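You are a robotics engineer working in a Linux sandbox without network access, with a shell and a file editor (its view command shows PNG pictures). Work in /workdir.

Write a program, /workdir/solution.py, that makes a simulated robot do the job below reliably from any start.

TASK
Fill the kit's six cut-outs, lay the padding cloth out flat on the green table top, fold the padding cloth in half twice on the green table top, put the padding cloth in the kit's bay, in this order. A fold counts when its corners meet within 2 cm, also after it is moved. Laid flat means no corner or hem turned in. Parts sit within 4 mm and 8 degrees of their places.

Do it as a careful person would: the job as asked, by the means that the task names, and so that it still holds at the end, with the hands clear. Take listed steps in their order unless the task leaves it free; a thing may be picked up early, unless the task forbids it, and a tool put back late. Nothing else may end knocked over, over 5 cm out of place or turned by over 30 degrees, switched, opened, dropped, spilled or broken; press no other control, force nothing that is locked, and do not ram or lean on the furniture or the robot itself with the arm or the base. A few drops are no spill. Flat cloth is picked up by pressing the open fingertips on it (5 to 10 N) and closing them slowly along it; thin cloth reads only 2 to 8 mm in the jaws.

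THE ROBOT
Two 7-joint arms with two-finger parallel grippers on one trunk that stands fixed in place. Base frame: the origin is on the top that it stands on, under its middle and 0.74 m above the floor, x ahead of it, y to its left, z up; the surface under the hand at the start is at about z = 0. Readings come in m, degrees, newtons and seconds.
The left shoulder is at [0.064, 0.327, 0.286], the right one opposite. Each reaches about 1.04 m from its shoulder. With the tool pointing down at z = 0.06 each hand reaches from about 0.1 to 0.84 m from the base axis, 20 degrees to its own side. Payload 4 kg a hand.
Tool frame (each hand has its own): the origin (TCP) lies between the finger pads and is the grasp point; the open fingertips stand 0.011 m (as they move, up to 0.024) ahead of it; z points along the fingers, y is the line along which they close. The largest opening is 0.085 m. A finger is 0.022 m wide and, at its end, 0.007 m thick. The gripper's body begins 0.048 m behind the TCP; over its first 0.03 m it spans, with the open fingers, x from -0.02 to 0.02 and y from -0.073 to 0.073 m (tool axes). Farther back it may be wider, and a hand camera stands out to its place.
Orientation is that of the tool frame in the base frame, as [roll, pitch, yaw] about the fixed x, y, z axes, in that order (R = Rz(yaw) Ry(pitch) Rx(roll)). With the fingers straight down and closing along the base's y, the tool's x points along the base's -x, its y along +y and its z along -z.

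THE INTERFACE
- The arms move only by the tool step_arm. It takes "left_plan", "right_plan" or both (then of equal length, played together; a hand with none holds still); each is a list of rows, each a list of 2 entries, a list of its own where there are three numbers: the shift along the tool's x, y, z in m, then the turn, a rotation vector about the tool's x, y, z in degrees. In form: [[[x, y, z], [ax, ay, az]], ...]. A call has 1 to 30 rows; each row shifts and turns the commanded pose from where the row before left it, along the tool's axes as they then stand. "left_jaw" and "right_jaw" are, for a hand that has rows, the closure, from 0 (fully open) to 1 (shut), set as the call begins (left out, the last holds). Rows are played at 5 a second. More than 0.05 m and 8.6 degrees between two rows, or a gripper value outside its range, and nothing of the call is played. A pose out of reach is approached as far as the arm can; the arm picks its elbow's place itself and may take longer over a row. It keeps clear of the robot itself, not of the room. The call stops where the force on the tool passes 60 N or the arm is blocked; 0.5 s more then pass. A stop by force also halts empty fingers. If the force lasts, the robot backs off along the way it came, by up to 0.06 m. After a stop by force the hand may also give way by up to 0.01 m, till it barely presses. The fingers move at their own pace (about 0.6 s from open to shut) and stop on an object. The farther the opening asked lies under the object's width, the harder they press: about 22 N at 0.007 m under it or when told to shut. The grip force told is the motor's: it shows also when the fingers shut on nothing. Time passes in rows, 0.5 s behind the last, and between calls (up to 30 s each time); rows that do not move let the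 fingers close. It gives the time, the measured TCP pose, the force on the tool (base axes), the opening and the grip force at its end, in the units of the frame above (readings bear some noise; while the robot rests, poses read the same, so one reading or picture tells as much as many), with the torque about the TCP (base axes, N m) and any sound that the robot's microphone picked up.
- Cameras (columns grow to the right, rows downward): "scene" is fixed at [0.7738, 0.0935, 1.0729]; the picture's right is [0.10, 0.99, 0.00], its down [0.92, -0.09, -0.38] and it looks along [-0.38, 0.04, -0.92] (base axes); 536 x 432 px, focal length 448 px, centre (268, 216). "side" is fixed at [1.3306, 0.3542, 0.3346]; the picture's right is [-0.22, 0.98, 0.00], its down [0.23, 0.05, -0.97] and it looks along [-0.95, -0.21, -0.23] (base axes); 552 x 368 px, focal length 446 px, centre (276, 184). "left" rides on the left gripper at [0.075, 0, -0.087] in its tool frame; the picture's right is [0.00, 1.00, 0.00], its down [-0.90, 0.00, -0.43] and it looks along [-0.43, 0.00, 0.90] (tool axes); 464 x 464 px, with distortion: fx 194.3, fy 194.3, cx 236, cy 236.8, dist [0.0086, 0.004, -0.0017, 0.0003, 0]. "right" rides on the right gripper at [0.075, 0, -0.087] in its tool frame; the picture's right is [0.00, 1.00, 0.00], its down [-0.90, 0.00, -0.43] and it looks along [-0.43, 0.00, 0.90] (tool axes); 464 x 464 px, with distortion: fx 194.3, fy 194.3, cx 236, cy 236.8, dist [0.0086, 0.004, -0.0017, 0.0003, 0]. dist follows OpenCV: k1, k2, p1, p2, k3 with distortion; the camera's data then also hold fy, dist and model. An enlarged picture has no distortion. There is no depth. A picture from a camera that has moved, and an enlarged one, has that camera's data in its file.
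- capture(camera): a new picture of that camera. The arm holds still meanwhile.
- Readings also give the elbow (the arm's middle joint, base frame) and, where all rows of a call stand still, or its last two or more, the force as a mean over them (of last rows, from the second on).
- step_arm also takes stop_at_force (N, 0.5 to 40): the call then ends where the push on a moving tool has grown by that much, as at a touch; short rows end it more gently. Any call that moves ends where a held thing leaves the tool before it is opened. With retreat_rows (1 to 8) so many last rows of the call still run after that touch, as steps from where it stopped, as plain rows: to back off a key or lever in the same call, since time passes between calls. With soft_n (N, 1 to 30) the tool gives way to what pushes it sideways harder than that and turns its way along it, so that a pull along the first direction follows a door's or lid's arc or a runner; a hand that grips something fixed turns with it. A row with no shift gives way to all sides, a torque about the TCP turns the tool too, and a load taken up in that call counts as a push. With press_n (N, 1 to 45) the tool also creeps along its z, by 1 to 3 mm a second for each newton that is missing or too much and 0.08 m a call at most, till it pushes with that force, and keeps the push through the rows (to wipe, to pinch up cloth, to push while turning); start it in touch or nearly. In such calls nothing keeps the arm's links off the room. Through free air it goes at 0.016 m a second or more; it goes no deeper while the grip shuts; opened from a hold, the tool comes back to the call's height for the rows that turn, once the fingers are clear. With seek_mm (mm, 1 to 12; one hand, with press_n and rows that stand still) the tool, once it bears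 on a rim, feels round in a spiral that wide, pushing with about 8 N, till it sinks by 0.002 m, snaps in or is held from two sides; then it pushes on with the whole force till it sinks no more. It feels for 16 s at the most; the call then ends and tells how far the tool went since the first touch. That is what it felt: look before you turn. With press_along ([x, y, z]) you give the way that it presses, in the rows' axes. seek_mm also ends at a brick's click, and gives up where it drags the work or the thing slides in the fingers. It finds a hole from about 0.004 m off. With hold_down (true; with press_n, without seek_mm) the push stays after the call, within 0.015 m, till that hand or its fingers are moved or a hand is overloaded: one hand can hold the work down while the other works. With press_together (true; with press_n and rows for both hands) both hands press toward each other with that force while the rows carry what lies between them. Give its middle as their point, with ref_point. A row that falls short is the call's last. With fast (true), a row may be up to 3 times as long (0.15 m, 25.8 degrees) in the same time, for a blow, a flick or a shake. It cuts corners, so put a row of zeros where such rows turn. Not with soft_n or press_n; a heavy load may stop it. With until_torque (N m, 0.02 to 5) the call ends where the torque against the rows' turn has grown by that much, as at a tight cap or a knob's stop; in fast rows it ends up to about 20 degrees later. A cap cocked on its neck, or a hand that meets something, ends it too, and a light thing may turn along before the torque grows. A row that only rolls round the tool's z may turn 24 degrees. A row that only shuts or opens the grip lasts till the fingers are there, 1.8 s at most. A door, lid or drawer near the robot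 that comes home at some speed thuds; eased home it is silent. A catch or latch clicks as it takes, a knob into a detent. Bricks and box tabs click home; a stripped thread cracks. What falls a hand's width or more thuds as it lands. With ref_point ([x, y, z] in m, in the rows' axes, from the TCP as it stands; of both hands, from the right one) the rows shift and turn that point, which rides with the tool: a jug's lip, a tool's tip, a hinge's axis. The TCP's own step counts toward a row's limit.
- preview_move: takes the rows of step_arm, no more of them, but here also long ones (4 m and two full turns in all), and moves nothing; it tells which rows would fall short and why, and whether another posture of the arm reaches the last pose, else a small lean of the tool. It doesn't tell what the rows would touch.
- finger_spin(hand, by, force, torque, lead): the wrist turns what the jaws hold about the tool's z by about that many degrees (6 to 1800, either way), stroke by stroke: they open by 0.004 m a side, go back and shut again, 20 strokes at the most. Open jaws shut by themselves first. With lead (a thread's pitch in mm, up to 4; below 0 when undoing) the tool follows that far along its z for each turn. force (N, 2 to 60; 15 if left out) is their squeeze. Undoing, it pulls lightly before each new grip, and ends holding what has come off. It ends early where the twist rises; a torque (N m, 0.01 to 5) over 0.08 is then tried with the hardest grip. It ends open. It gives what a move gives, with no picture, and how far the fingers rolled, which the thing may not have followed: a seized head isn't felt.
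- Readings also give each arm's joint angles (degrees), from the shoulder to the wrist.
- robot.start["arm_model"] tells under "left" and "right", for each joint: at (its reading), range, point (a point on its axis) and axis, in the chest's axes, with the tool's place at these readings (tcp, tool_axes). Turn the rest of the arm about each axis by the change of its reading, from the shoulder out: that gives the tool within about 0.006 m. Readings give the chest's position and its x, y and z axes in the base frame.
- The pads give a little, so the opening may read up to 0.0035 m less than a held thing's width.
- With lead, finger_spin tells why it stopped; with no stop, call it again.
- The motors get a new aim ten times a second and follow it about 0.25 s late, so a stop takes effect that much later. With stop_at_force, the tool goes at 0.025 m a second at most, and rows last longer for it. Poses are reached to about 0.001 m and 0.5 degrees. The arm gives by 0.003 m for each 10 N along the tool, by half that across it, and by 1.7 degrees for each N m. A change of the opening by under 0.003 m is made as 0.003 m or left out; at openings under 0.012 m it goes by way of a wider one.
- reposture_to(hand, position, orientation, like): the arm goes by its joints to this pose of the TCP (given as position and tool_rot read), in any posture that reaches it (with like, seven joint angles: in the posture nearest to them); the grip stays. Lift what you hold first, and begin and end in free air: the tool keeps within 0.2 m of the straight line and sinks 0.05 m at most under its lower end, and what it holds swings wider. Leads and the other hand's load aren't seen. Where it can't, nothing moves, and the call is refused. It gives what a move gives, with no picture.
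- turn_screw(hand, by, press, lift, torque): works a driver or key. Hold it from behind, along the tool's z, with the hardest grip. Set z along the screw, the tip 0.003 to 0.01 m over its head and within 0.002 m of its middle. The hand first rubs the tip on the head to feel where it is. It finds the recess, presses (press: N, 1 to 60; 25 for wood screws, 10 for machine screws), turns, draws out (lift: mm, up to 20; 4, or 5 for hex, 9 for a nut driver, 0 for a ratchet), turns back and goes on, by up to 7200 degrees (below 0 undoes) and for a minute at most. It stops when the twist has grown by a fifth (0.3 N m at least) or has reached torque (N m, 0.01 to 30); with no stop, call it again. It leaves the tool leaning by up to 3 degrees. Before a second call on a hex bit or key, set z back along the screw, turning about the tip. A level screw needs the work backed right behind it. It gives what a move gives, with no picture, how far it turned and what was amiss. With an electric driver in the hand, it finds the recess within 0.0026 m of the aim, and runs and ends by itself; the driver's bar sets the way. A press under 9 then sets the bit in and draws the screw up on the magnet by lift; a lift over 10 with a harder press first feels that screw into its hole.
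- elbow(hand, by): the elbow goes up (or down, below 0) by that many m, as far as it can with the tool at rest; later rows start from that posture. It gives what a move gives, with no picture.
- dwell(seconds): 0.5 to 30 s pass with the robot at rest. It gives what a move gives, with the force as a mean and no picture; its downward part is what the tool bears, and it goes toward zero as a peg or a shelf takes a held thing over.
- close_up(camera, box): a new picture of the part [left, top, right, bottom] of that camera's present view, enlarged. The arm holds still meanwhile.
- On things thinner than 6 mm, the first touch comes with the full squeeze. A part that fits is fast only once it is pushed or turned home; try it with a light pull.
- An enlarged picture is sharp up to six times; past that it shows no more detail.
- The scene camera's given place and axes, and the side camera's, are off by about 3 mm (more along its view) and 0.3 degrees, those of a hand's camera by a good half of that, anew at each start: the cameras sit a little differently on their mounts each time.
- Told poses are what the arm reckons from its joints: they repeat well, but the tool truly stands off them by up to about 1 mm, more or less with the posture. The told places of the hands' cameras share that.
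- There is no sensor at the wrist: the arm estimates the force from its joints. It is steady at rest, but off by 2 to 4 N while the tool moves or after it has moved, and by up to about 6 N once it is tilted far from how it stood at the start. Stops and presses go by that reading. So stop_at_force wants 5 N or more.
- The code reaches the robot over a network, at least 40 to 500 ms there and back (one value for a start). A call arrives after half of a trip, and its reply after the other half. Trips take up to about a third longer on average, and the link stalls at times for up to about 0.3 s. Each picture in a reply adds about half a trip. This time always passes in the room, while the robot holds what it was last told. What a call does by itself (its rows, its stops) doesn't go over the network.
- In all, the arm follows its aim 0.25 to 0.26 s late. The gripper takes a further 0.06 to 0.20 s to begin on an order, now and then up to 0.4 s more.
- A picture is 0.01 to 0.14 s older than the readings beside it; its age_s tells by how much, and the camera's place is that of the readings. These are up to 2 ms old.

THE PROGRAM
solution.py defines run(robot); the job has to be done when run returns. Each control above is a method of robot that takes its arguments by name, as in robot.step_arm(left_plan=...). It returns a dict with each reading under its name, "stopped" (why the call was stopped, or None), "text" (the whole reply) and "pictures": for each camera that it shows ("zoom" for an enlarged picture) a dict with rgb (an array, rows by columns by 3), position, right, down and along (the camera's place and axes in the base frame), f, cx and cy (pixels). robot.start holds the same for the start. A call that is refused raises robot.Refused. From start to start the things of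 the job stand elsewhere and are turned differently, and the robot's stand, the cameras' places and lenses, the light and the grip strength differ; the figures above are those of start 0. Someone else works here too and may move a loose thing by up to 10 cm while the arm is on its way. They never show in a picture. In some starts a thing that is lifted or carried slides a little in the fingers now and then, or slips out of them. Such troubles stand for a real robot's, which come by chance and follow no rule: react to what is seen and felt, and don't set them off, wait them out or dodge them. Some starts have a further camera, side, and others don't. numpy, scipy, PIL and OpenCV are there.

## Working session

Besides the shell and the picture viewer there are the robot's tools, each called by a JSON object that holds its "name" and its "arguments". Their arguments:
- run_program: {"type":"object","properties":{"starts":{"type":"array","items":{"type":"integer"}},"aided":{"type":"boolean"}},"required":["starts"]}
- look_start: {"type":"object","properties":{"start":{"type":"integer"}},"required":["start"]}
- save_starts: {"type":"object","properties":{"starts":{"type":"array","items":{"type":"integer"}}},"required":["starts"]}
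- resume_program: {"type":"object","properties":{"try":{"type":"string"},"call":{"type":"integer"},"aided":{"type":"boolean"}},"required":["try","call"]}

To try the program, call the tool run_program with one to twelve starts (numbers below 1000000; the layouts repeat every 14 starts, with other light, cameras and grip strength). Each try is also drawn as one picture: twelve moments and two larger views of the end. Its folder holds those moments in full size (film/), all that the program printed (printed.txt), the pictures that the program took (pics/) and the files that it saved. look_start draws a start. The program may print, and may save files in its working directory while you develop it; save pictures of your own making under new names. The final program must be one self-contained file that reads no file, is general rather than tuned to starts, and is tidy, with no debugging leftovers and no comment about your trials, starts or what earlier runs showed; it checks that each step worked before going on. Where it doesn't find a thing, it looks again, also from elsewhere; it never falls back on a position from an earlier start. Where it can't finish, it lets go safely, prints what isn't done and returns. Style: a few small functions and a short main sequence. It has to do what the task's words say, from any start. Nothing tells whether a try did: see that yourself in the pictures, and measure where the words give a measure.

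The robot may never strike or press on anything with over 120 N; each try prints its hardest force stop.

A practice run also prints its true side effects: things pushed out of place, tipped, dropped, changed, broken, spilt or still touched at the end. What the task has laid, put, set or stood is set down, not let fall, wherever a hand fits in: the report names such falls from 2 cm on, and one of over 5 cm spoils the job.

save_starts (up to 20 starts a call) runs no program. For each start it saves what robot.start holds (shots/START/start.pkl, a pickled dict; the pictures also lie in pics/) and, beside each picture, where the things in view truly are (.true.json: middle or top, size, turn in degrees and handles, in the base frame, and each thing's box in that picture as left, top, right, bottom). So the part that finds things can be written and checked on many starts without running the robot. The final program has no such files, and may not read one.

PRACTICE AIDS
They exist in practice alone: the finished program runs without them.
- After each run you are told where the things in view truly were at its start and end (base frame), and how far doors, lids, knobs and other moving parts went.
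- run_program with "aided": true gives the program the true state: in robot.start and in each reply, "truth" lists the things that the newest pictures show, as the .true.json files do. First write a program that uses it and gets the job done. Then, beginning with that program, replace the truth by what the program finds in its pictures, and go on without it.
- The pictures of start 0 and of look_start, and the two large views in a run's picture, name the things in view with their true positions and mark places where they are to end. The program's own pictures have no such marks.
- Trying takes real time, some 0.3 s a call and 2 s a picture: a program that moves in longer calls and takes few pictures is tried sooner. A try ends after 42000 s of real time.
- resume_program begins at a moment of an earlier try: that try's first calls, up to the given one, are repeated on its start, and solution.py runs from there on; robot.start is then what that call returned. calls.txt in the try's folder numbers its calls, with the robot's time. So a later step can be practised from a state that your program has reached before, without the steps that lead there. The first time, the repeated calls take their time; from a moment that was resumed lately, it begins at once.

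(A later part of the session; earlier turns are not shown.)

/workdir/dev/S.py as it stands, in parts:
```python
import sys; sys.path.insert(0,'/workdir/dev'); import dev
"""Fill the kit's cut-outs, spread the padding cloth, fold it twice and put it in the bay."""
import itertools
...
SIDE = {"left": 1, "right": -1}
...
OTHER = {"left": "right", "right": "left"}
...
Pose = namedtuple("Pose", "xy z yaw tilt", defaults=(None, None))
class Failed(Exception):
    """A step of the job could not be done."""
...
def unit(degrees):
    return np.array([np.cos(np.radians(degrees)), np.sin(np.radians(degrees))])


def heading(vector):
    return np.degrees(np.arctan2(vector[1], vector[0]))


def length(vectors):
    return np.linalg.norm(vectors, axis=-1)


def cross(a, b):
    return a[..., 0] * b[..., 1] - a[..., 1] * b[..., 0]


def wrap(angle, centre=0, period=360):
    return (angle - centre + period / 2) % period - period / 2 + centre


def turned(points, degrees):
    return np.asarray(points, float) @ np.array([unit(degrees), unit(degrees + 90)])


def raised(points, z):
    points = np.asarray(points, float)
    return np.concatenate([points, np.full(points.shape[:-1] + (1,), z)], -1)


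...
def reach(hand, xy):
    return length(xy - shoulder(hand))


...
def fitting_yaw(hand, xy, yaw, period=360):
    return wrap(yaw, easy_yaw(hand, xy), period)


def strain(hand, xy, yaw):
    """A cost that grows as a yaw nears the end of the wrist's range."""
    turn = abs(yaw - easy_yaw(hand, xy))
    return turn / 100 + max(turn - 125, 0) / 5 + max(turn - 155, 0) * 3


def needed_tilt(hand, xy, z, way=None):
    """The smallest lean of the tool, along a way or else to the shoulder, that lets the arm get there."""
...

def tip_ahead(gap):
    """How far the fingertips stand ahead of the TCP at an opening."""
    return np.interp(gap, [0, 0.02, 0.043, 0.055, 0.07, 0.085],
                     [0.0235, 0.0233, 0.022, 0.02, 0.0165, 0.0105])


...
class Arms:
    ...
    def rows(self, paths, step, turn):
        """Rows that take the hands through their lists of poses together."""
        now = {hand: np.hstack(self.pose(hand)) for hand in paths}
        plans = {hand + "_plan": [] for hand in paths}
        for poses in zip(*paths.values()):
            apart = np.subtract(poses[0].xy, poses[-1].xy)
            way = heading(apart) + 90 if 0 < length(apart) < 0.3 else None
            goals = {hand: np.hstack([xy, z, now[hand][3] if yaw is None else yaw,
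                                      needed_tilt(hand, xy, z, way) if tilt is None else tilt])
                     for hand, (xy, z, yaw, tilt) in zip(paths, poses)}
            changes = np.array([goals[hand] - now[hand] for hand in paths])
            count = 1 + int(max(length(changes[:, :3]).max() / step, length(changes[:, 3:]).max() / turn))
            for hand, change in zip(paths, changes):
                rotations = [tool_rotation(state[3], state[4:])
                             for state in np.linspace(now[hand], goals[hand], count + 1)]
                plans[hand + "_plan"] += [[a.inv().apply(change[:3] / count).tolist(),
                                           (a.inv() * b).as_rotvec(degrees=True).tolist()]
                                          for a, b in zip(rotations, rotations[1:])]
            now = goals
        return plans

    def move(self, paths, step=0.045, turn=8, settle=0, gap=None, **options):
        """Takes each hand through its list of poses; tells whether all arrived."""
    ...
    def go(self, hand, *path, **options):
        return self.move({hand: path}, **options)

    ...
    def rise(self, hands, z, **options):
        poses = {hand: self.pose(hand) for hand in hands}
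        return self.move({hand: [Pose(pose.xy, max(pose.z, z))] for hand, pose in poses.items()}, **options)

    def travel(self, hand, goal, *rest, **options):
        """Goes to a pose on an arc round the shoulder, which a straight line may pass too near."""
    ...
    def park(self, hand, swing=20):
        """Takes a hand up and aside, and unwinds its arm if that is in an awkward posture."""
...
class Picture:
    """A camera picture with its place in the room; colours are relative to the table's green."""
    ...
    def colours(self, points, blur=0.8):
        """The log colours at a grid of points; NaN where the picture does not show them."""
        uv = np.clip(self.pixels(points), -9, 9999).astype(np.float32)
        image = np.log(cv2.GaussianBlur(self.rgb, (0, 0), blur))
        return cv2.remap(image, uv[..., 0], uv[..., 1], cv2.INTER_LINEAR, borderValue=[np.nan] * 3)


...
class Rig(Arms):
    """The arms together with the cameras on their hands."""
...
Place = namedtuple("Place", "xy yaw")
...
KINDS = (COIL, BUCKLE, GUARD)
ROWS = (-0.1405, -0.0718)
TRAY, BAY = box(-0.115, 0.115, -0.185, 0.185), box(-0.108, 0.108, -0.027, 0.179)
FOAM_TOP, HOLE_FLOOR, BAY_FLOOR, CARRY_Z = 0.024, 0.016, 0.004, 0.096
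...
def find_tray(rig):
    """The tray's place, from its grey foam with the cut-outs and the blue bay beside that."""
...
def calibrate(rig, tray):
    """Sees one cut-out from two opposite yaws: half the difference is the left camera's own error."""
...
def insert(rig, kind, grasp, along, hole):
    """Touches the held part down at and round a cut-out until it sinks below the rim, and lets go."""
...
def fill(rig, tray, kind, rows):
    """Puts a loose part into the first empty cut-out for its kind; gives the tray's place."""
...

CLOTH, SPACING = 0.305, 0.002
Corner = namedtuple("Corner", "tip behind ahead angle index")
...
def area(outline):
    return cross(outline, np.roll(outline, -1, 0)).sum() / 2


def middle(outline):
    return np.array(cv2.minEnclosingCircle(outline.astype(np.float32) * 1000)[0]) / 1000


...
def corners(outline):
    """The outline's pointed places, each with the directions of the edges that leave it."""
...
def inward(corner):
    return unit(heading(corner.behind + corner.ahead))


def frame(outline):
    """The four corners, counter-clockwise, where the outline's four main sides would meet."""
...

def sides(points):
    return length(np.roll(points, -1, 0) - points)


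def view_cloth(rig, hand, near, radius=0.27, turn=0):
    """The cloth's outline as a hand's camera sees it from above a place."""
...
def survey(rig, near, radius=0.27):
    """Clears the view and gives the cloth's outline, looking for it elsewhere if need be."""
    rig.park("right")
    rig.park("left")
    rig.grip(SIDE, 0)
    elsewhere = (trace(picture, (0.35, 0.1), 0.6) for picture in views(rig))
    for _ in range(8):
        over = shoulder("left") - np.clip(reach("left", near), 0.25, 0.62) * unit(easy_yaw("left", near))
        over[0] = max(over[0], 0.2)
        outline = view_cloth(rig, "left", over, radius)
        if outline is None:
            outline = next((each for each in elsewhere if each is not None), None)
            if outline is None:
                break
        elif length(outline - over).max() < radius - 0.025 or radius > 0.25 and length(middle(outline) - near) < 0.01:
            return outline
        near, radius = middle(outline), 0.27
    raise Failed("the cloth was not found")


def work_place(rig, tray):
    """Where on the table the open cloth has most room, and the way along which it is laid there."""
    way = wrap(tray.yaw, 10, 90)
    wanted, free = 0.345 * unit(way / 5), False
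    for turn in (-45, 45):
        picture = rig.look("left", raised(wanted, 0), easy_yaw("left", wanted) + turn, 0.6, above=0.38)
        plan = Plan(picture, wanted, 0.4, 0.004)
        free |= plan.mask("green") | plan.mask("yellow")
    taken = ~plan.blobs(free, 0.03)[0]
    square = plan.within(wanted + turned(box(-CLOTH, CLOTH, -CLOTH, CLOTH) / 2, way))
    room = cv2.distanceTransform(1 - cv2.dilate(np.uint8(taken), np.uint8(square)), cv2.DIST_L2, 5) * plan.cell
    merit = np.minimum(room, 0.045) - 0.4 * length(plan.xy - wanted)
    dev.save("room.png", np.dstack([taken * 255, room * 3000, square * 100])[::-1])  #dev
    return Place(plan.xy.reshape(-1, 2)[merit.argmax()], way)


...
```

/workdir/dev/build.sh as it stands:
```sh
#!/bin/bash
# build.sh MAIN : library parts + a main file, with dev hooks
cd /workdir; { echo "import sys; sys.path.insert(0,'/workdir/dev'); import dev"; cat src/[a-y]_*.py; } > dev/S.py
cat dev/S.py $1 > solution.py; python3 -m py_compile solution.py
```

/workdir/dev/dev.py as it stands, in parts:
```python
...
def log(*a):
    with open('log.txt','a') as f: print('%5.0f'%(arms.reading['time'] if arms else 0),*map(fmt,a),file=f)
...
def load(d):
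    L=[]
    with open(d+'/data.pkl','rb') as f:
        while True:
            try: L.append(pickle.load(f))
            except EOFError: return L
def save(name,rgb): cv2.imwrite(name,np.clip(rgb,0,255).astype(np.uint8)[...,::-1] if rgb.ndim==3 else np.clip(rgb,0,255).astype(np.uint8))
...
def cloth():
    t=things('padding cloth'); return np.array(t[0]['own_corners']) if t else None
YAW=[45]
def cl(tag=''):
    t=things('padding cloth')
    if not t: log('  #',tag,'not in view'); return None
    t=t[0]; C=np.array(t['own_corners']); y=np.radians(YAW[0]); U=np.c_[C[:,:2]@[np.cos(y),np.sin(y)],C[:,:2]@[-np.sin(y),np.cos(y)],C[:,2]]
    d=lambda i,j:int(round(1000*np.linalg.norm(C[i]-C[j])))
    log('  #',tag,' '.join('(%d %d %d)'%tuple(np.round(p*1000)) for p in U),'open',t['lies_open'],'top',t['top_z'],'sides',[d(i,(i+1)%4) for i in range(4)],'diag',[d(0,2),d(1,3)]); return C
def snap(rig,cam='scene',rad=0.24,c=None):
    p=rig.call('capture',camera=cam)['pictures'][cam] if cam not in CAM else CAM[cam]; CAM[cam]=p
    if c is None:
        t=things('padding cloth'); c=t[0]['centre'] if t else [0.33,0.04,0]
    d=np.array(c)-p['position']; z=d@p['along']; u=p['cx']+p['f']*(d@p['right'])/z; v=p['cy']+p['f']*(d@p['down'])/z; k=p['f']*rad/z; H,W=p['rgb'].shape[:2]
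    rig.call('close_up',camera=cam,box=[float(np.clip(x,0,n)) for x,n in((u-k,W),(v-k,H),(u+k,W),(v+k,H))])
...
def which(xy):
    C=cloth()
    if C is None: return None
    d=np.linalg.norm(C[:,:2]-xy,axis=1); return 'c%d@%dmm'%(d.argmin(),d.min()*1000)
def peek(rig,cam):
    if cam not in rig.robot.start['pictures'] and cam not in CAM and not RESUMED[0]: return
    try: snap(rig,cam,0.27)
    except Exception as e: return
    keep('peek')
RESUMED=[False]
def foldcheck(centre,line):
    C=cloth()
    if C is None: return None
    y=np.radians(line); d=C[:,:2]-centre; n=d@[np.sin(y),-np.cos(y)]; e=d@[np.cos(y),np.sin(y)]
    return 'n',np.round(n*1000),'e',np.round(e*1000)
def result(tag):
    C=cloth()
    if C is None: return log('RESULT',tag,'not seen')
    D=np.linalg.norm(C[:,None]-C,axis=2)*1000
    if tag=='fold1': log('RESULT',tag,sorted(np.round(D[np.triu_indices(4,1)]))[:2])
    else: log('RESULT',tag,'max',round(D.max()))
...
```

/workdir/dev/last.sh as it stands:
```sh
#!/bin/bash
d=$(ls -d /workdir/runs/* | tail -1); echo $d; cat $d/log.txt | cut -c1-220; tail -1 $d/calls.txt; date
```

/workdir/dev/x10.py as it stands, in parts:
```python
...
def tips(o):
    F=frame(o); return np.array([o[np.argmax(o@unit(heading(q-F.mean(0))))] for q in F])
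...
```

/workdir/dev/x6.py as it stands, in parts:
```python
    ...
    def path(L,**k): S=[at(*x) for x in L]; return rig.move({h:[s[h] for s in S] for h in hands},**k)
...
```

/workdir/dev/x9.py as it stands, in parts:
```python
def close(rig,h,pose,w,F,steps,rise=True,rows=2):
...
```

View /workdir/dev/m1.png

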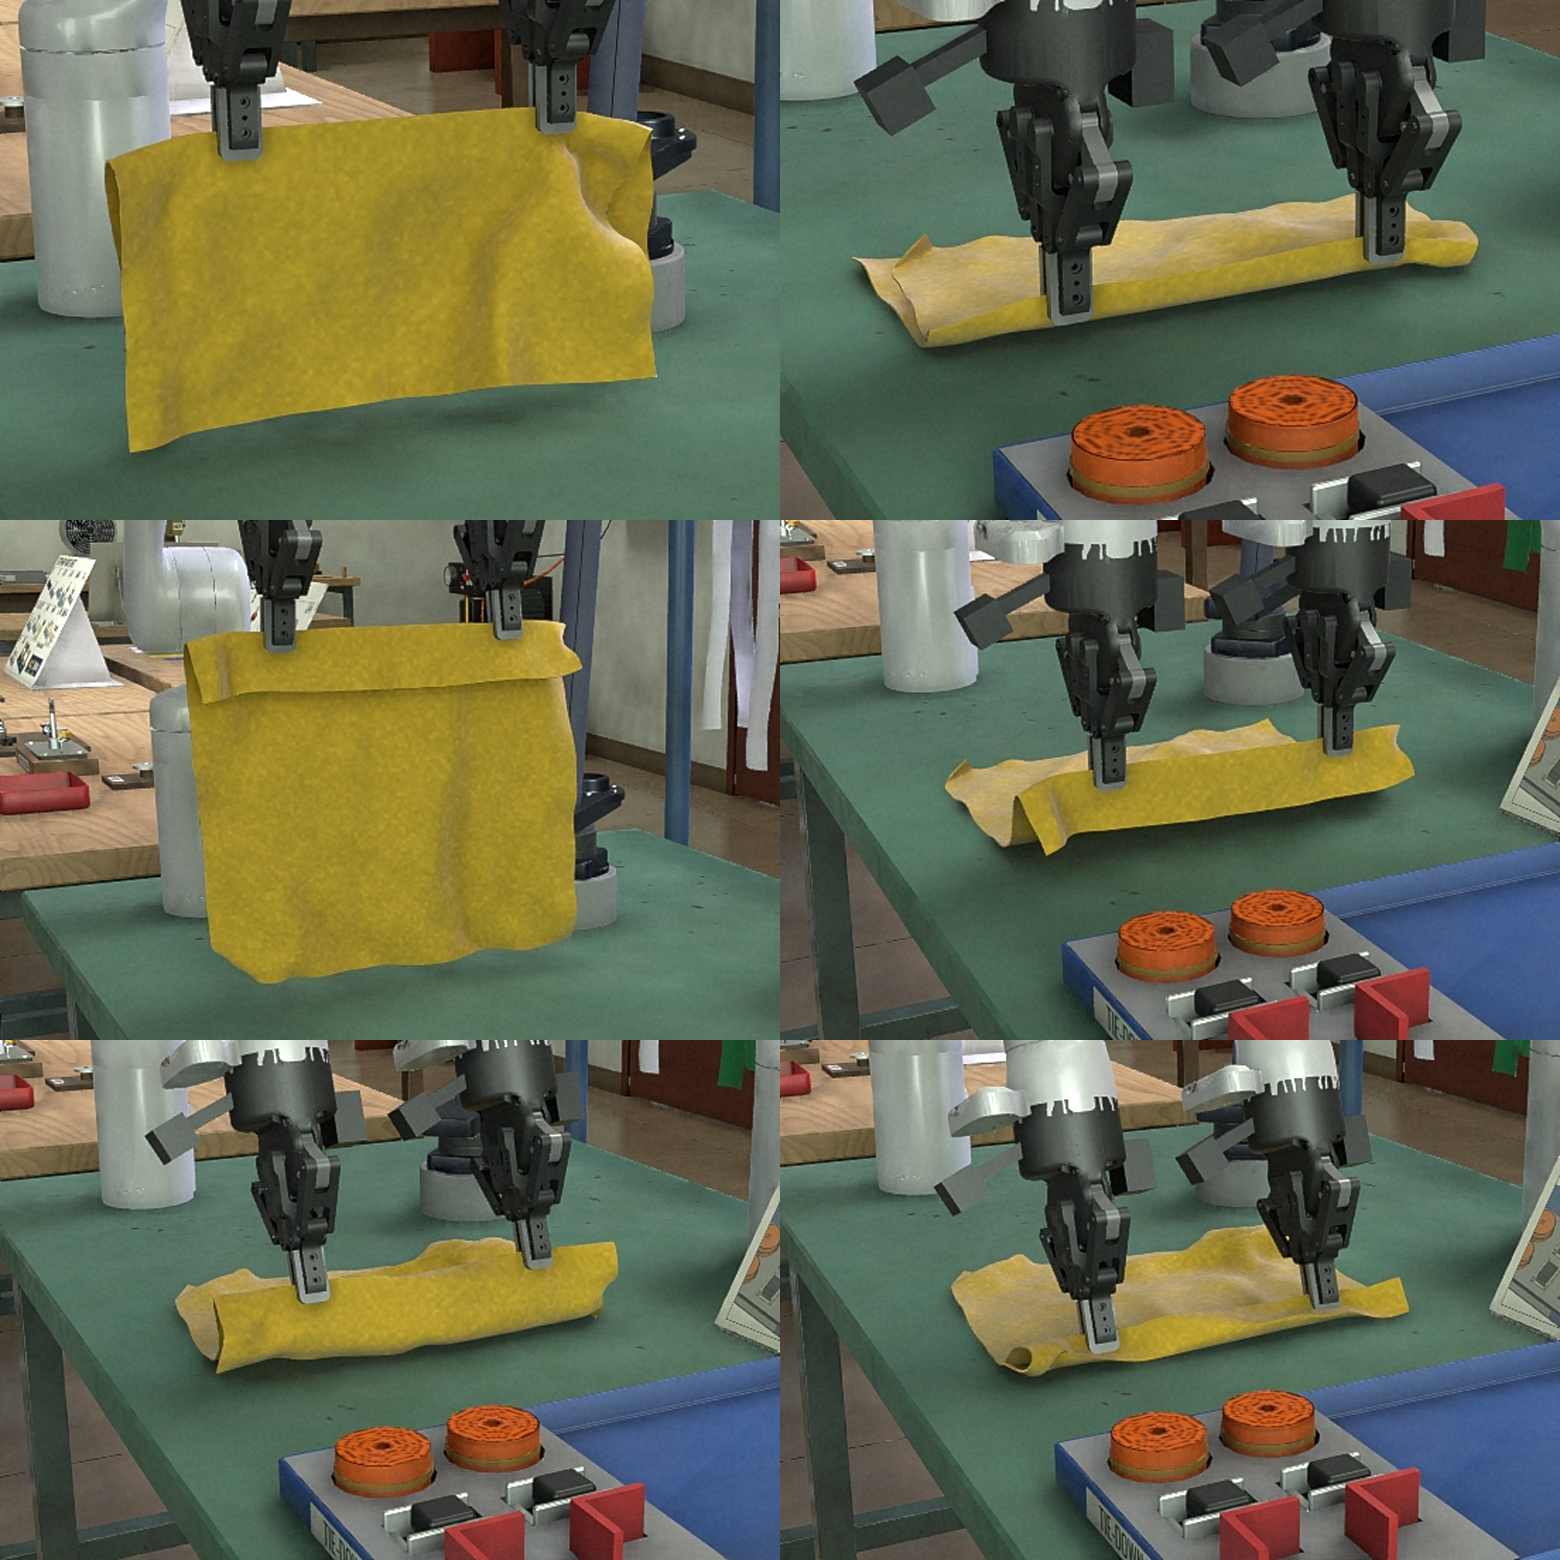

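```bash
cd /workdir && python3 - <<'E'
p='src/a_core.py'; s=open(p).read()
old=s[s.index("            apart = np.subtract"):s.index("            changes = np.array")]
new='''            goals = {hand: np.hstack([xy, z, now[hand][3] if yaw is None else yaw, lean if tilt is None else tilt])
                     for hand, (xy, z, yaw, tilt), lean in zip(paths, poses, leans(paths, poses))}
'''
s=s.replace(old,new)
s=s.replace('''def tip_ahead(gap):''','''def leans(hands, poses):
    """The tilts for hands that move together: as reach needs, and away from each other when close."""
    apart = np.subtract(poses[0].xy, poses[-1].xy)
    way = heading(apart) + 90 if 0 < length(apart) < 0.3 else None
    splay = 10 * unit(heading(apart)) * (0 < length(apart) < 0.16)
    return [needed_tilt(hand, pose.xy, pose.z, way) + side * splay for hand, pose, side in zip(hands, poses, (1, -1))]


def tip_ahead(gap):''')
open(p,'w').write(s)

p='src/e_shape.py'; s=open(p).read()
s=s.replace("CLOTH, SPACING = 0.305, 0.002","CLOTH, SPACING = 0.314, 0.002")
s=s.replace('''def sides(points):''','''def tips(outline):
    """The outline's outermost points towards the corners of its frame."""
    square = frame(outline)
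    return outline[np.argmax(outline @ (square - square.mean(0)).T, 0)]


def sides(points):''')
s=s.replace("elif length(outline - over).max() < radius - 0.025 or radius > 0.25 and length(middle(outline) - near) < 0.01:","elif length(outline - over).max() < radius - 0.02 or radius > 0.25 and length(middle(outline) - near) < 0.015:")
s=s.replace("wanted, free = 0.345 * unit(way / 5), False","wanted, free = 0.35 * unit(way / 4), False")
open(p,'w').write(s)
E
cat > src/f_hands.py <<'E'


# ---------------------------------------------------------------- handling the cloth

PINCH, TOUCH_Z, HOVER_Z = 0.044, 0.027, 0.11


def stance(rig, grips, turn=0, goal=None):
    """Poses for some (place, closing direction) pairs, easy on the wrists there and after a turn."""
    options = []
    for flips in itertools.product((90, -90), repeat=len(grips)):
        poses = {hand: Pose(xy, TOUCH_Z, fitting_yaw(hand, xy, closing + flip))
                 for (hand, (xy, closing)), flip in zip(grips.items(), flips)}
        cost = sum(strain(hand, xy, yaw) + strain(hand, xy if goal is None else goal, yaw + turn)
                   for hand, (xy, _, yaw, _) in poses.items())
        bodies = [np.array([xy, xy - 0.08 * unit(yaw)]) for xy, _, yaw, _ in poses.values()]
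        if len(bodies) == 2:
            cost += 3000 * max(0.115 - length(bodies[0][:, None] - bodies[1]).min(), 0) ** 2
        options.append((cost, poses))
    return min(options, key=lambda option: option[0])[1]


def share_out(*grips):
    """Gives two (place, closing direction) pairs to the hands that are nearest to them."""
    return min(({"left": left, "right": right} for left, right in (grips, grips[::-1])),
               key=lambda option: sum(reach(hand, grip[0]) ** 2 for hand, grip in option.items()))


def come_down(rig, poses, gap):
    """Brings the fingertips just over the table; tells whether all hands got there."""
    centre = np.mean([pose.xy for pose in poses.values()], 0)
    for hand, pose in poses.items():
        aside = (len(poses) - 1) * max(0.11 - length(pose.xy - centre), 0) * unit(heading(pose.xy - centre))
        rig.rise([hand], HOVER_Z)
        rig.travel(hand, Pose(pose.xy + aside, (rig.pose(hand).z + HOVER_Z) / 2, pose.yaw), gap=gap)
    return (rig.move({hand: [pose._replace(z=HOVER_Z), pose._replace(z=pose.z + 0.035)] for hand, pose in poses.items()})
            and rig.move({hand: [pose] for hand, pose in poses.items()}, step=0.015))


def holding(rig, hands):
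    return all(0.001 < rig.gap(hand) < 0.016 for hand in hands)


def pinch(rig, poses, width=PINCH, deep=False):
    """Presses the open fingertips on cloth and closes them, for all its layers little by little."""
    if not come_down(rig, poses, width):
        return False
    rig.grip(poses, width, rows=5, press_n=8)
    for gap in np.linspace(width, 0.005, 7 if deep else 2)[1:]:
        rig.grip(poses, gap, rows=2, press_n=8)
    rig.move({hand: [rig.pose(hand)._replace(z=rig.pose(hand).z + 0.0022)] for hand in poses})
    rig.grip(poses, 0, rows=1)
    dev.log("  pinched", [(h, rig.gap(h), rig.reading[h + "_grasp_force"], rig.pose(h).xy, rig.pose(h).yaw) for h in poses])  #dev
    dev.cl("pinched")  #dev
    return holding(rig, poses)


def let_go(rig, hands):
    """Lowers whatever cloth the hands hold to the table, opens them and lifts them clear."""
    low = {hand: [Pose(rig.pose(hand).xy, 0.05)] for hand in hands
           if holding(rig, [hand]) and rig.pose(hand).z > 0.06}
    if low:
        rig.move(low, step=0.03)
    rig.grip(hands, 0.03)
    rig.rise(hands, HOVER_Z, step=0.02)


def lay(rig, hands, turn, end, depth, span=None, run_up=0.08, floor=0.0, clear=0.03):
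    """Lifts the held cloth till it hangs, turns it, and draws it down flat, up to a place."""
    held = {hand: rig.pose(hand) for hand in hands}
    centre, way = np.mean([pose.xy for pose in held.values()], 0), unit(end.yaw)
    touch, run, low = floor + depth + 0.013, depth - 0.03, floor + 0.032
    start = end.xy - (run + run_up) * way

    def through(stops, **options):
        paths = {}
        for hand, pose in held.items():
            arm = (pose.xy - centre) * (span / 2 / length(pose.xy - centre) if span else 1)
            paths[hand] = [Pose(xy + turned(arm, turn * share), z, pose.yaw + turn * share) for xy, z, share in stops]
        rig.move(paths, **options)
        return holding(rig, hands) and all(length(rig.pose(hand).xy - paths[hand][-1].xy) < 0.04 for hand in hands)

    first = min(0.3, 0.25 * depth / length(start - centre))
    lift = [(centre + (start - centre) * first * share, (touch + clear) * share, 0) for share in (0.5, 1)]
    carry = [(centre + (start - centre) * (first + (1 - first) * share), touch + clear, share)
             for share in (0.25, 0.5, 0.75, 1)]
    draw = [(end.xy - back * run * way, low + (touch - 0.015 - low) * height, 1)
            for back, height in ((1, 1), (0.5, 0.55), (0.1, 0.07), (0, 0))]
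    if not through(lift + carry + [(start, touch + 0.01, 1)], step=0.01 + depth / 20, settle=4):
        return False
    dev.log("  gaps", [rig.gap(h) for h in hands]); dev.cl("hang"); dev.peek(rig, "side", depth)  #dev
    done = through(draw, step=0.008 + depth / 25, settle=1)
    dev.cl("laid")  #dev
    return done
E
cat > src/g_spread.py <<'E'


# ---------------------------------------------------------------- laying the cloth out flat

def flank_grips(outline):
    """Grips inside the cloth's two flanks, the wider first: hung from there, a roll comes undone."""
    spans = length(outline[:, None] - outline)
    first, second = outline[list(np.unravel_index(spans.argmax(), spans.shape))]
    axis = heading(second - first)
    along, across = turned(outline - (first + second) / 2, -axis).T
    across *= abs(along) < 0.3 * spans.max()
    grips = []
    for side in sorted((1, -1), key=lambda each: -max(each * across)):
        point = outline[np.argmax(side * across - 0.1 * abs(along))]
        near = outline[length(outline - point) < 0.07]
        depth = np.clip(np.ptp(across) / 2.5, 0.025, 0.05)
        grips.append((point + depth * unit(heading(near.mean(0) - point)), axis + 90))
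    return grips


def take_up(rig, outline, attempt):
    """Pinches the heaped cloth; gives the hand that has it, or None."""
    grips = flank_grips(outline) + [(corner.tip + 0.045 * inward(corner), heading(inward(corner)))
                                    for corner in corners(outline)]
    grips = [grip for grip in grips if min(length(grip[0]), *(reach(each, grip[0]) for each in SIDE)) > 0.13]
    if not grips:
        raise Failed("the cloth lies where no hand gets at it")
    grip = grips[attempt % len(grips)]
    hand = min(SIDE, key=lambda each: abs(reach(each, grip[0]) - 0.47))
    rig.park(OTHER[hand])
    dev.log("take", hand, grip, dev.which(grip[0]))  #dev
    return hand if pinch(rig, stance(rig, {hand: grip})) else None


def draw_out(rig, work, hand):
    """Hangs the cloth from one hand and draws it along the table; gives the corner that trails."""
    lane, yaw = np.array([0, SIDE[hand]]), 180 - 90 * SIDE[hand]
    centre = work.xy + (0.01, 0)
    rig.go(hand, Pose(rig.pose(hand).xy, 0.12), step=0.025)
    if rig.gap(hand) < 0.0016:
        return None
    rig.travel(hand, Pose(centre - 0.05 * lane, 0.44, yaw), Pose(centre - 0.19 * lane, 0.44, yaw), step=0.035, settle=5)
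    dev.log("  gap", rig.gap(hand)); dev.cl("hang"); dev.peek(rig, "side")  #dev
    rig.go(hand, *[Pose(centre + along * lane, z) for along, z in ((-0.06, 0.3), (0.14, 0.09), (0.21, 0.05))], step=0.025)
    dev.cl("drawn")  #dev
    if not holding(rig, [hand]):
        return None
    outline = view_cloth(rig, OTHER[hand], centre - 0.06 * lane, 0.2, SIDE[hand] * 45)
    found = [] if outline is None else corners(outline)
    return max(found, key=lambda corner: length(corner.tip - rig.pose(hand).xy), default=None)


def unfurl(rig, work, outline, attempt):
    """Lays the cloth down hanging from two far points, which leaves a whole hem free."""
    hand = take_up(rig, outline, attempt)
    for last in (False, False, True):
        corner = hand and draw_out(rig, work, hand)
        if not corner:
            return
        other, held = OTHER[hand], rig.pose(hand).xy
        dev.log("trailing", corner.tip, corner.angle, length(corner.tip - held), dev.which(corner.tip), [wrap(heading(w) - heading(held - corner.tip)) for w in (corner.behind, corner.ahead)])  #dev
        xy = corner.tip + 0.07 * min(corner.behind, corner.ahead, key=lambda way: way[0])
        xy += 0.022 * unit(heading(held - xy))
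        if not pinch(rig, stance(rig, {other: (xy, heading(held - xy) + 90)})):
            return
        if length(corner.tip - held) > 0.3 or last:
            line = rig.pose("left").xy - rig.pose("right").xy
            lay(rig, SIDE, wrap(90 - heading(line)), Place(np.array([work.xy[0] - 0.08, 0.02]), 180), 0.25, run_up=0.02)
            return
        let_go(rig, [hand])
        rig.park(hand)
        hand = other


def free_hem(outline, facing):
    """How unlike a whole hem the likeliest edge is, and its two corners."""
    options = []
    for first, second in itertools.permutations(corners(outline), 2):
        chord = second.tip - first.tip
        between = np.roll(outline, -first.index, 0)[:(second.index - first.index) % len(outline)]
        if 0.24 < length(chord) < 0.33 and len(between) * SPACING < 0.42:
            bends = [abs(wrap(heading(way) - heading(chord))) for way in (first.ahead, -second.behind)]
            cost = (abs(first.angle - 90) + abs(second.angle - 90) + sum(bends) / 2) / 40
            cost += abs(length(chord) - 0.305) / 0.03 + abs(cross(between - first.tip, chord)).max() / 0.025
            cost += (1 - unit(heading(chord) - 90) @ unit(facing)) / 4
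            options.append((cost, first, second))
    return min(options, key=lambda option: option[0], default=(np.inf, None, None))


def shake_out(rig, work, first, second):
    """Takes the cloth up by the two corners of a hem and lays it down open."""
    grips = share_out(*[(corner.tip + 0.017 * (corner.ahead + corner.behind), heading(along))
                        for corner, along in ((first, first.ahead), (second, second.behind))])
    facing = heading(second.tip - first.tip) - 90
    turn = wrap(work.yaw + 90 - heading(grips["left"][0] - grips["right"][0]))
    way = work.yaw + 180 * (abs(wrap(facing + turn - work.yaw)) > 90)
    dev.log("hem", first.tip, second.tip, first.angle, second.angle, dev.which(first.tip), dev.which(second.tip), "way", way, "turn", turn)  #dev
    end = Place(work.xy + (CLOTH / 2 - 0.017) * unit(way), way)
    if (pinch(rig, stance(rig, grips, turn, work.xy), 0.042)
            and lay(rig, SIDE, turn, end, CLOTH - 0.017, span=CLOTH - 0.055, run_up=0.045)):
        rig.grip(SIDE, 0, rows=4, press_n=4)
        wider = {hand: [Pose(rig.pose(hand).xy + 0.026 * SIDE[hand] * unit(work.yaw + 90), rig.pose(hand).z)] for hand in SIDE}
        rig.move(wider, step=0.01, gap=0.052, press_n=4)
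        rig.rise(SIDE, HOVER_Z, step=0.02)


def brush_corner(rig, tip, centre):
    """Holds the cloth down with one hand while the other brushes a curled corner outward."""
    out = unit(heading(tip - centre))
    start, anchor = tip - 0.065 * out, centre - 0.06 * out
    poses = stance(rig, share_out((start, heading(out)), (anchor, heading(out))))
    hand = min(SIDE, key=lambda each: length(poses[each].xy - start))
    poses[hand] = poses[hand]._replace(z=TOUCH_Z + 0.002)
    if come_down(rig, poses, 0):
        rig.grip([OTHER[hand]], 0, rows=4, press_n=4, hold_down=True)
        rig.go(hand, Pose(tip + 0.012 * out, poses[hand].z), step=0.008)
    dev.cl("brushed")  #dev
    rig.rise([hand], HOVER_Z, step=0.02)
    rig.rise(SIDE, HOVER_Z, step=0.02)


def stretch_hem(rig, first, second):
    """Presses on the two ends of a hem and draws them apart."""
    along = heading(second - first)
    inset = turned([(0.012, 0.015), (-0.012, 0.015)], along)
    poses = stance(rig, share_out((first + inset[0], along), (second + inset[1], along)))
    by = max(CLOTH - length(second - first), 0) + 0.012
    if come_down(rig, poses, 0):
        rig.grip(SIDE, 0, rows=4, press_n=4)
        rig.move({hand: [Pose(pose.xy + by / 2 * unit(heading(pose.xy - poses[OTHER[hand]].xy)), rig.pose(hand).z)]
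                  for hand, pose in poses.items()}, step=0.004, settle=1, press_n=4)
    rig.rise(SIDE, 0.06, step=0.012)
    dev.cl("stretched %.0f" % (by * 1000))  #dev


def smooth(rig, work, outline):
    """Takes curls and bumps out of the open cloth; gives its outline and whether it then lies flat."""
    stretched, brushed = [], []
    while area(outline) > 0.8 * CLOTH ** 2:
        square, ends = frame(outline), tips(outline)
        missing, hems = length(square - ends), sides(ends)
        dev.log("frame", np.round(sides(square) * 1000), np.round(length(square[:2] - square[2:]) * 1000), "hems", np.round(hems * 1000), "missing", np.round(missing * 1000))  #dev
        ways = [round(wrap(heading(ends[(i + 1) % 4] - ends[i]) - work.yaw) / 90) % 4 for i in range(4)]
        slack = [i for i in np.argsort(hems) if stretched.count(ways[i]) < (2 if hems[i] < CLOTH - 0.012 else 1)]
        worst = missing.argmax()
        if missing[worst] > 0.016:
            if missing[worst] > 0.07 or brushed.count(ways[worst]) == 2:
                break
            brushed.append(ways[worst])
            brush_corner(rig, square[worst], square.mean(0))
        elif slack:
            stretched.append(ways[slack[0]])
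            stretch_hem(rig, ends[slack[0]], ends[(slack[0] + 1) % 4])
        else:
            return outline, hems.min() > CLOTH - 0.015
        before, outline = area(outline), survey(rig, middle(outline))
        dev.cl("survey area %.2f" % (area(outline) / CLOTH ** 2))  #dev
        if area(outline) < before - 0.015 * CLOTH ** 2:
            break
    return outline, False


def spread(rig, work, near):
    """Opens the cloth out flat and square on the table; gives its corners."""
    heaps = 0
    for attempt in range(dev.TRIES):
        outline = survey(rig, near)
        dev.cl("SURVEY %d area %.2f" % (attempt, area(outline) / CLOTH ** 2))  #dev
        outline, flat = smooth(rig, work, outline)
        if flat:
            return frame(outline)
        cost, first, second = free_hem(outline, 0)
        dev.log("hem cost", cost)  #dev
        if cost < 3.5 and area(outline) > 0.38 * CLOTH ** 2:
            shake_out(rig, work, first, second)
        else:
            unfurl(rig, work, outline, heaps)
            heaps += length(middle(outline) - middle(survey(rig, work.xy))) < 0.02 if False else 0
        let_go(rig, SIDE)
        near = work.xy
    raise Failed("the cloth could not be laid out flat")
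E
python3 - <<'E'
p='/workdir/src/g_spread.py'; s=open(p).read()
s=s.replace('''    heaps = 0
    for attempt in range(dev.TRIES):
        outline = survey(rig, near)
''','''    misses, before = 0, None
    for attempt in range(dev.TRIES):
        outline = survey(rig, near)
        misses = misses + 1 if before is not None and length(middle(outline) - before) < 0.02 else 0
        before = middle(outline)
''')
s=s.replace('''            unfurl(rig, work, outline, heaps)
            heaps += length(middle(outline) - middle(survey(rig, work.xy))) < 0.02 if False else 0
''','''            unfurl(rig, work, outline, misses)
''')
open(p,'w').write(s)
p='/workdir/dev/dev.py'; s=open(p).read()
s=s.replace("def peek(rig,cam):","TRIES=5\ndef peek(rig,cam,depth=0.3):").replace("snap(rig,cam,0.27)","snap(rig,cam,0.06+0.7*depth)")
open(p,'w').write(s)
E
cat > src/h_fold.py <<'E'


# ---------------------------------------------------------------- folding and packing

FOLD_PINCH = 0.048


def facing_first(points, way):
    """The four corners rolled round so that the first two are those of the side that faces a way."""
    leading = max(range(4), key=lambda i: unit(heading(points[(i + 1) % 4] - points[i]) - 90) @ unit(way))
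    return np.roll(points, -leading, 0)


def slip_off(rig, hands, way):
    """Lets a laid fold out of the jaws without pushing its top layer back."""
    poses = {hand: rig.pose(hand) for hand in hands}
    rig.move({hand: [Pose(pose.xy + 0.006 * unit(way), pose.z)] for hand, pose in poses.items()}, gap=0.018, settle=3)
    rig.move({hand: [Pose(pose.xy + 0.016 * unit(way), pose.z + 0.04)] for hand, pose in poses.items()}, step=0.01)
    dev.cl("released")  #dev


def fold(rig, points, way, deep):
    """Lifts the cloth by its middle line, so that the halves hang together, and lays it down again."""
    a, b, c, d = facing_first(points, way)
    centre, line = points.mean(0), heading(b + c - a - d)
    apart = (length(b + c - a - d) / 4 - 0.021) * unit(line)
    poses = stance(rig, share_out((centre + apart, line + 90), (centre - apart, line + 90)))
    end = Place(centre + 0.095 * unit(line - 90), line - 90)
    dev.log("fold at", centre, line, dev.foldcheck(centre, line))  #dev
    if pinch(rig, poses, FOLD_PINCH, deep) and lay(rig, SIDE, 0, end, length(a + b - c - d) / 4):
        slip_off(rig, SIDE, end.yaw)
    let_go(rig, SIDE)


def pack(rig, tray, points, way, variant):
    """Takes the folded cloth up by its last fold, which wraps all layers, and lays it in the bay."""
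    a, b, c, d = facing_first(points, way)
    facing, depth = heading(b - a) - 90, length(a + b - c - d) / 2
    bay = tray.xy + turned(BAY.mean(0), tray.yaw)
    if variant == 0:
        xy, goal = (a + b) / 2 - 0.008 * unit(facing), tray.yaw
        end = Place(bay + (depth / 2 - 0.01) * unit(goal), goal)
    else:
        depth, facing, goal = length(a - c) - 0.025, heading(a - c), tray.yaw - 45
        xy = a - 0.022 * unit(facing)
        end = Place(bay + (depth / 2 - 0.02) * unit(goal), goal)
    turn = wrap(goal - facing)
    poses = stance(rig, {"left": (xy, facing)}, turn, bay)
    if pinch(rig, poses, FOLD_PINCH, True) and lay(rig, ["left"], turn, end, depth, run_up=0.03, floor=BAY_FLOOR, clear=0.06):
        slip_off(rig, ["left"], end.yaw)
    let_go(rig, ["left"])
E
cat > dev/x7.py <<'E'

def parts(rig,tray):
    calibrate(rig,tray)
    for kind in KINDS:
        for rows in (ROWS,ROWS[::-1]):
            dev.log('FILL',kind.name,rows[0])
            try: tray=fill(rig,tray,kind,rows)
            except Failed as e: dev.log('FAILED',e); rig.grip(SIDE,0.06); rig.park('left'); rig.park('right')
    return tray
def run(robot):
    rig=Rig(robot); dev.RESUMED[0]=robot.start['time']>1; rig.park('right'); rig.park('left')
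    V=int(abs(robot.start['right_position'][2])*1e4)
    try:
        tray=find_tray(rig); dev.YAW[0]=wrap(tray.yaw,10,90)
        if not dev.RESUMED[0]: tray=parts(rig,tray)
        rig.park('left'); dev.log('CLOTH calls',dev.N,'real',dev.time.time()-dev.T0)
        work=work_place(rig,tray); dev.log('work',work,'variant',V%2)
        F=spread(rig,work,work.xy); dev.log('FLAT calls',dev.N); dev.cl('FLAT')
        def meas(tag,near,r):
            o=survey(rig,near,r); F=frame(o); dev.cl(tag); dev.result(tag); R=cv2.minAreaRect(np.float32(o)*1000)
            dev.log('frame',np.round(sides(F)*1000),'rect',np.round(R[1]),'missing',[round(1000*length(o-q).min()) for q in F],'calls',dev.N)
            if max(R[1])>(340 if tag=='fold1' else 190): raise Failed('bad '+tag)
            return F
        fold(rig,F,work.yaw,False); F=meas('fold1',F.mean(0)+0.02*unit(work.yaw),0.24)
        fold(rig,F,work.yaw+90,True); F=meas('fold2',F.mean(0)+0.02*unit(work.yaw+90),0.2)
        pack(rig,tray,F,work.yaw+90,V%2); F=meas('bay',tray.xy+turned(BAY.mean(0),tray.yaw),0.2); rig.park('left')
    except Failed as e: dev.log('FAILED',e)
    dev.log('real',dev.time.time()-dev.T0)
E
dev/build.sh dev/x7.py
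cat > dev/t13.py <<'E'
import sys; sys.path.insert(0,'/workdir/dev')
from S import *
import glob
T=[]
for d in sorted(glob.glob('/workdir/runs/052_*')):
    L=[r for r in dev.load(d) if r['tag']=='cloth' and r.get('outline') is not None and r['half']>0.25 and area(r['outline'])<0.04 and length(r['outline']-r['c']).max()<0.25]
    for r in L[:1]+L[3:4]+L[-1:]:
        o=r['outline']; c=middle(o); half=length(o-c).max()+0.02; size=200; p=Picture(r['pic'])
        g=np.dstack(np.meshgrid(np.arange(size),np.arange(size)))*(2*half/size)-half; xy=c+np.dstack([g[...,1],g[...,0]])
        im=np.exp(np.nan_to_num(p.colours(raised(xy,0.002),0.4))); im=np.clip(im*215/np.percentile(im[...,0],97),0,255).astype(np.uint8).copy()
        px=lambda q:tuple(np.round((np.array(q[:2])-c+half)[::-1]*size/2/half).astype(int).tolist())
        for k,(q,a) in enumerate(flank_grips(o)): cv2.line(im,px(q-0.022*unit(a)),px(q+0.022*unit(a)),(0,0,255) if k==0 else (0,255,255),2)
        for t in r['truth'] or []:
            if t['name']=='padding cloth':
                for i,q in enumerate(t['own_corners']): cv2.putText(im,str(i),px(q),0,0.45,(255,0,0),1)
        T.append(im)
T+=[T[0]*0]*(-len(T)%8)
dev.save('/workdir/dev/m1.png',np.vstack([np.hstack(T[i:i+8]) for i in range(0,len(T),8)]))
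E
python3 dev/t13.py
```

```text
(no output)
```

View /workdir/dev/m1.png

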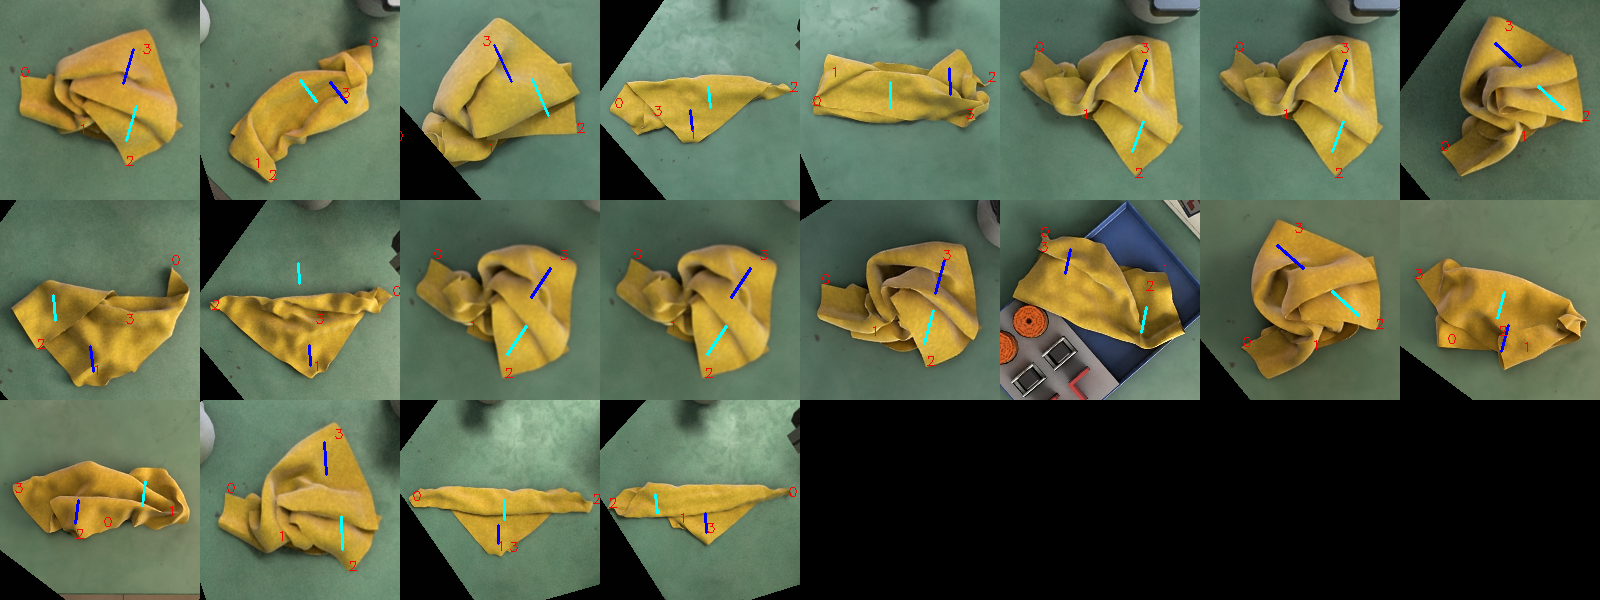

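{"name": "resume_program", "arguments": {"try": "050_start1", "call": 239, "aided": true}}

```text
start 1: the program ran to its end; ended at 724 s after 150 calls; force stops 0; side effects: none; picture: runs/059_start1/film.png
truly, at the start (base frame, m): lashing coil middle [0.487, 0.115, 0.013], turned -172.0 degrees; small cam buckle middle [0.365, 0.107, 0.01], turned 15.0 degrees; edge guard middle [0.468, -0.074, 0.018], turned -124.0 degrees; lashing coil middle [0.368, 0.233, 0.013], turned 60.0 degrees; small cam buckle middle [0.398, 0.024, 0.01], turned 176.0 degrees; edge guard middle [0.591, 0.073, 0.018], turned -91.0 degrees; padding cloth middle [0.121, -0.167, 0.022], its own corners [[0.09, -0.264, 0.007], [0.153, -0.201, 0.002], [0.199, -0.129, 0.001], [0.06, -0.129, 0.001]], 19% lying open; green table top top [0.276, 0.163, 0.0], turned 45.0 degrees; kit's bay top [0.54, 0.365, 0.004], turned 45.0 degrees; leaflet middle [0.347, 0.513, 0.133], turned 50.0 degrees; kit tray middle [0.594, 0.311, 0.012], turned 45.0 degrees
truly, at the end (base frame, m): lashing coil middle [0.598, 0.213, 0.029], turned 158.0 degrees; small cam buckle middle [0.649, 0.265, 0.026], turned 45.0 degrees; edge guard middle [0.697, 0.312, 0.034], turned 45.0 degrees; lashing coil middle [0.646, 0.165, 0.029], turned 31.0 degrees; small cam buckle middle [0.698, 0.215, 0.026], turned 45.0 degrees; edge guard middle [0.745, 0.263, 0.034], turned 45.0 degrees; padding cloth middle [0.324, 0.081, 0.003], its own corners [[0.251, -0.079, 0.001], [0.257, -0.069, 0.019], [0.493, 0.132, 0.005], [0.489, 0.131, 0.001]], 50% lying open; green table top top [0.276, 0.163, 0.0], turned 45.0 degrees; kit's bay top [0.54, 0.365, 0.004], turned 45.0 degrees
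```

```bash
cd /workdir && dev/last.sh | grep -v 'survey area' | cut -c1-170; python3 dev/vw.py 6 265 cloth,peek '059_start1'
```

```text
/workdir/runs/059_start1
  440 tray 0.819 [0.591 0.309] 45
  445 CLOTH calls [7] real 10.18
  452 work [[0.3433 0.0643] 45] variant 1
  462   # SURVEY 0 area 0.97 (122 -42 11) (148 -332 18) (433 -353 6) (422 -50 13) open 0.97 top 0.018 sides [290 287 303 301] diag [440 393]
  462 frame [309. 318. 312. 306.] [444. 435.] hems [307. 305. 309. 282.] missing [ 4.  9.  3. 26.]
  476   # brushed (122 -42 11) (134 -344 18) (433 -353 6) (422 -50 13) open 0.97 top 0.018 sides [302 300 303 301] diag [440 412]
  494 frame [305. 309. 318. 313.] [435. 445.] hems [303. 307. 305. 308.] missing [ 7.  4. 10.  4.]
  510   # stretched 23 (123 -44 11) (129 -347 15) (440 -355 5) (423 -49 13) open 0.98 top 0.015 sides [303 311 306 300] diag [444 418]
  526 frame [314. 311. 313. 312.] [436. 448.] hems [314. 307. 304. 308.] missing [5. 4. 6. 3.]
  541   # stretched 22 (117 -44 7) (129 -347 15) (440 -355 5) (431 -45 8) open 0.98 top 0.015 sides [304 311 310 314] diag [448 427]
  558 frame [312. 311. 317. 311.] [436. 448.] hems [314. 312. 316. 306.] missing [5. 4. 3. 0.]
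  574   # stretched 20 (117 -41 6) (129 -354 16) (438 -355 6) (431 -45 8) open 1 top 0.016 sides [313 310 311 313] diag [449 432]
  592 frame [310. 309. 318. 317.] [440. 448.] hems [312. 310. 316. 315.] missing [3. 4. 2. 1.]
  607   # stretched 16 (119 -42 7) (129 -353 16) (440 -355 5) (432 -40 8) open 1 top 0.016 sides [311 311 315 313] diag [448 435]
  623 frame [315. 314. 316. 314.] [441. 450.] hems [315. 315. 315. 313.] missing [3. 3. 3. 1.]
  623 FLAT calls [97]
  623   # FLAT (119 -42 7) (129 -353 16) (440 -355 5) (432 -40 8) open 1 top 0.016 sides [311 311 315 313] diag [448 435]
  623 fold at [0.3356 0.0558] 136.3 [n [-155. -151.  160.  159.] e [ 159. -152. -161.  154.]]
  644   pinched [[left 0 26.6 [0.2383 0.1501] 136.3] [right 0.0024 16.9 [ 0.4349 -0.0387] 136]]
  644   # pinched (144 -35 5) (146 -348 16) (418 -375 5) (457 -62 8) open 0.94 top 0.018 sides [313 274 316 314] diag [437 423]
  665   # fold1 (135 -36 6) (131 -344 16) (433 -366 5) (447 -52 8) open 0.99 top 0.016 sides [308 303 314 312] diag [445 430]
  665 RESULT fold1 [303 308]
  665 frame [305. 314. 315. 313.] rect [316. 319.] missing [3 1 0 1] calls [118]
  665 fold at [0.3416 0.0596] -138.3 [n [ 154. -154. -158.  156.] e [ 158.  144. -159. -154.]]
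  690   pinched [[left 0.0024 33 [0.4425 0.1483] 221.9] [right 0.0024 33.2 [ 0.2411 -0.0291] 221.7]]
  690   # pinched (134 -52 6) (127 -325 16) (439 -349 4) (450 -71 8) open 0.89 top 0.023 sides [273 313 278 316] diag [425 411]
  695   gaps [0.0024 0.0024]
  695   # hang (122 -288 12) (131 -330 19) (438 -326 13) (432 -309 12) open 0.11 top 0.169 sides [43 307 18 311] diag [318 302]
  700   # laid (122 -233 1) (133 -231 19) (442 -255 5) (439 -252 1) open 0.49 top 0.024 sides [21 310 6 318] diag [321 307]
  703   # released (122 -233 1) (133 -231 19) (442 -255 5) (438 -253 1) open 0.5 top 0.019 sides [21 310 6 317] diag [321 307]
  724   # fold2 (122 -233 1) (133 -231 19) (442 -255 5) (438 -253 1) open 0.5 top 0.019 sides [21 310 6 317] diag [321 307]
  724 RESULT fold2 max 321
  724 frame [322. 159. 313. 159.] rect [323. 165.] missing [7 5 2 2] calls [150]
  724 FAILED bad fold2
  724 real 347.1
389 724.0 s close_up
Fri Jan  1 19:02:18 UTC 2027
```

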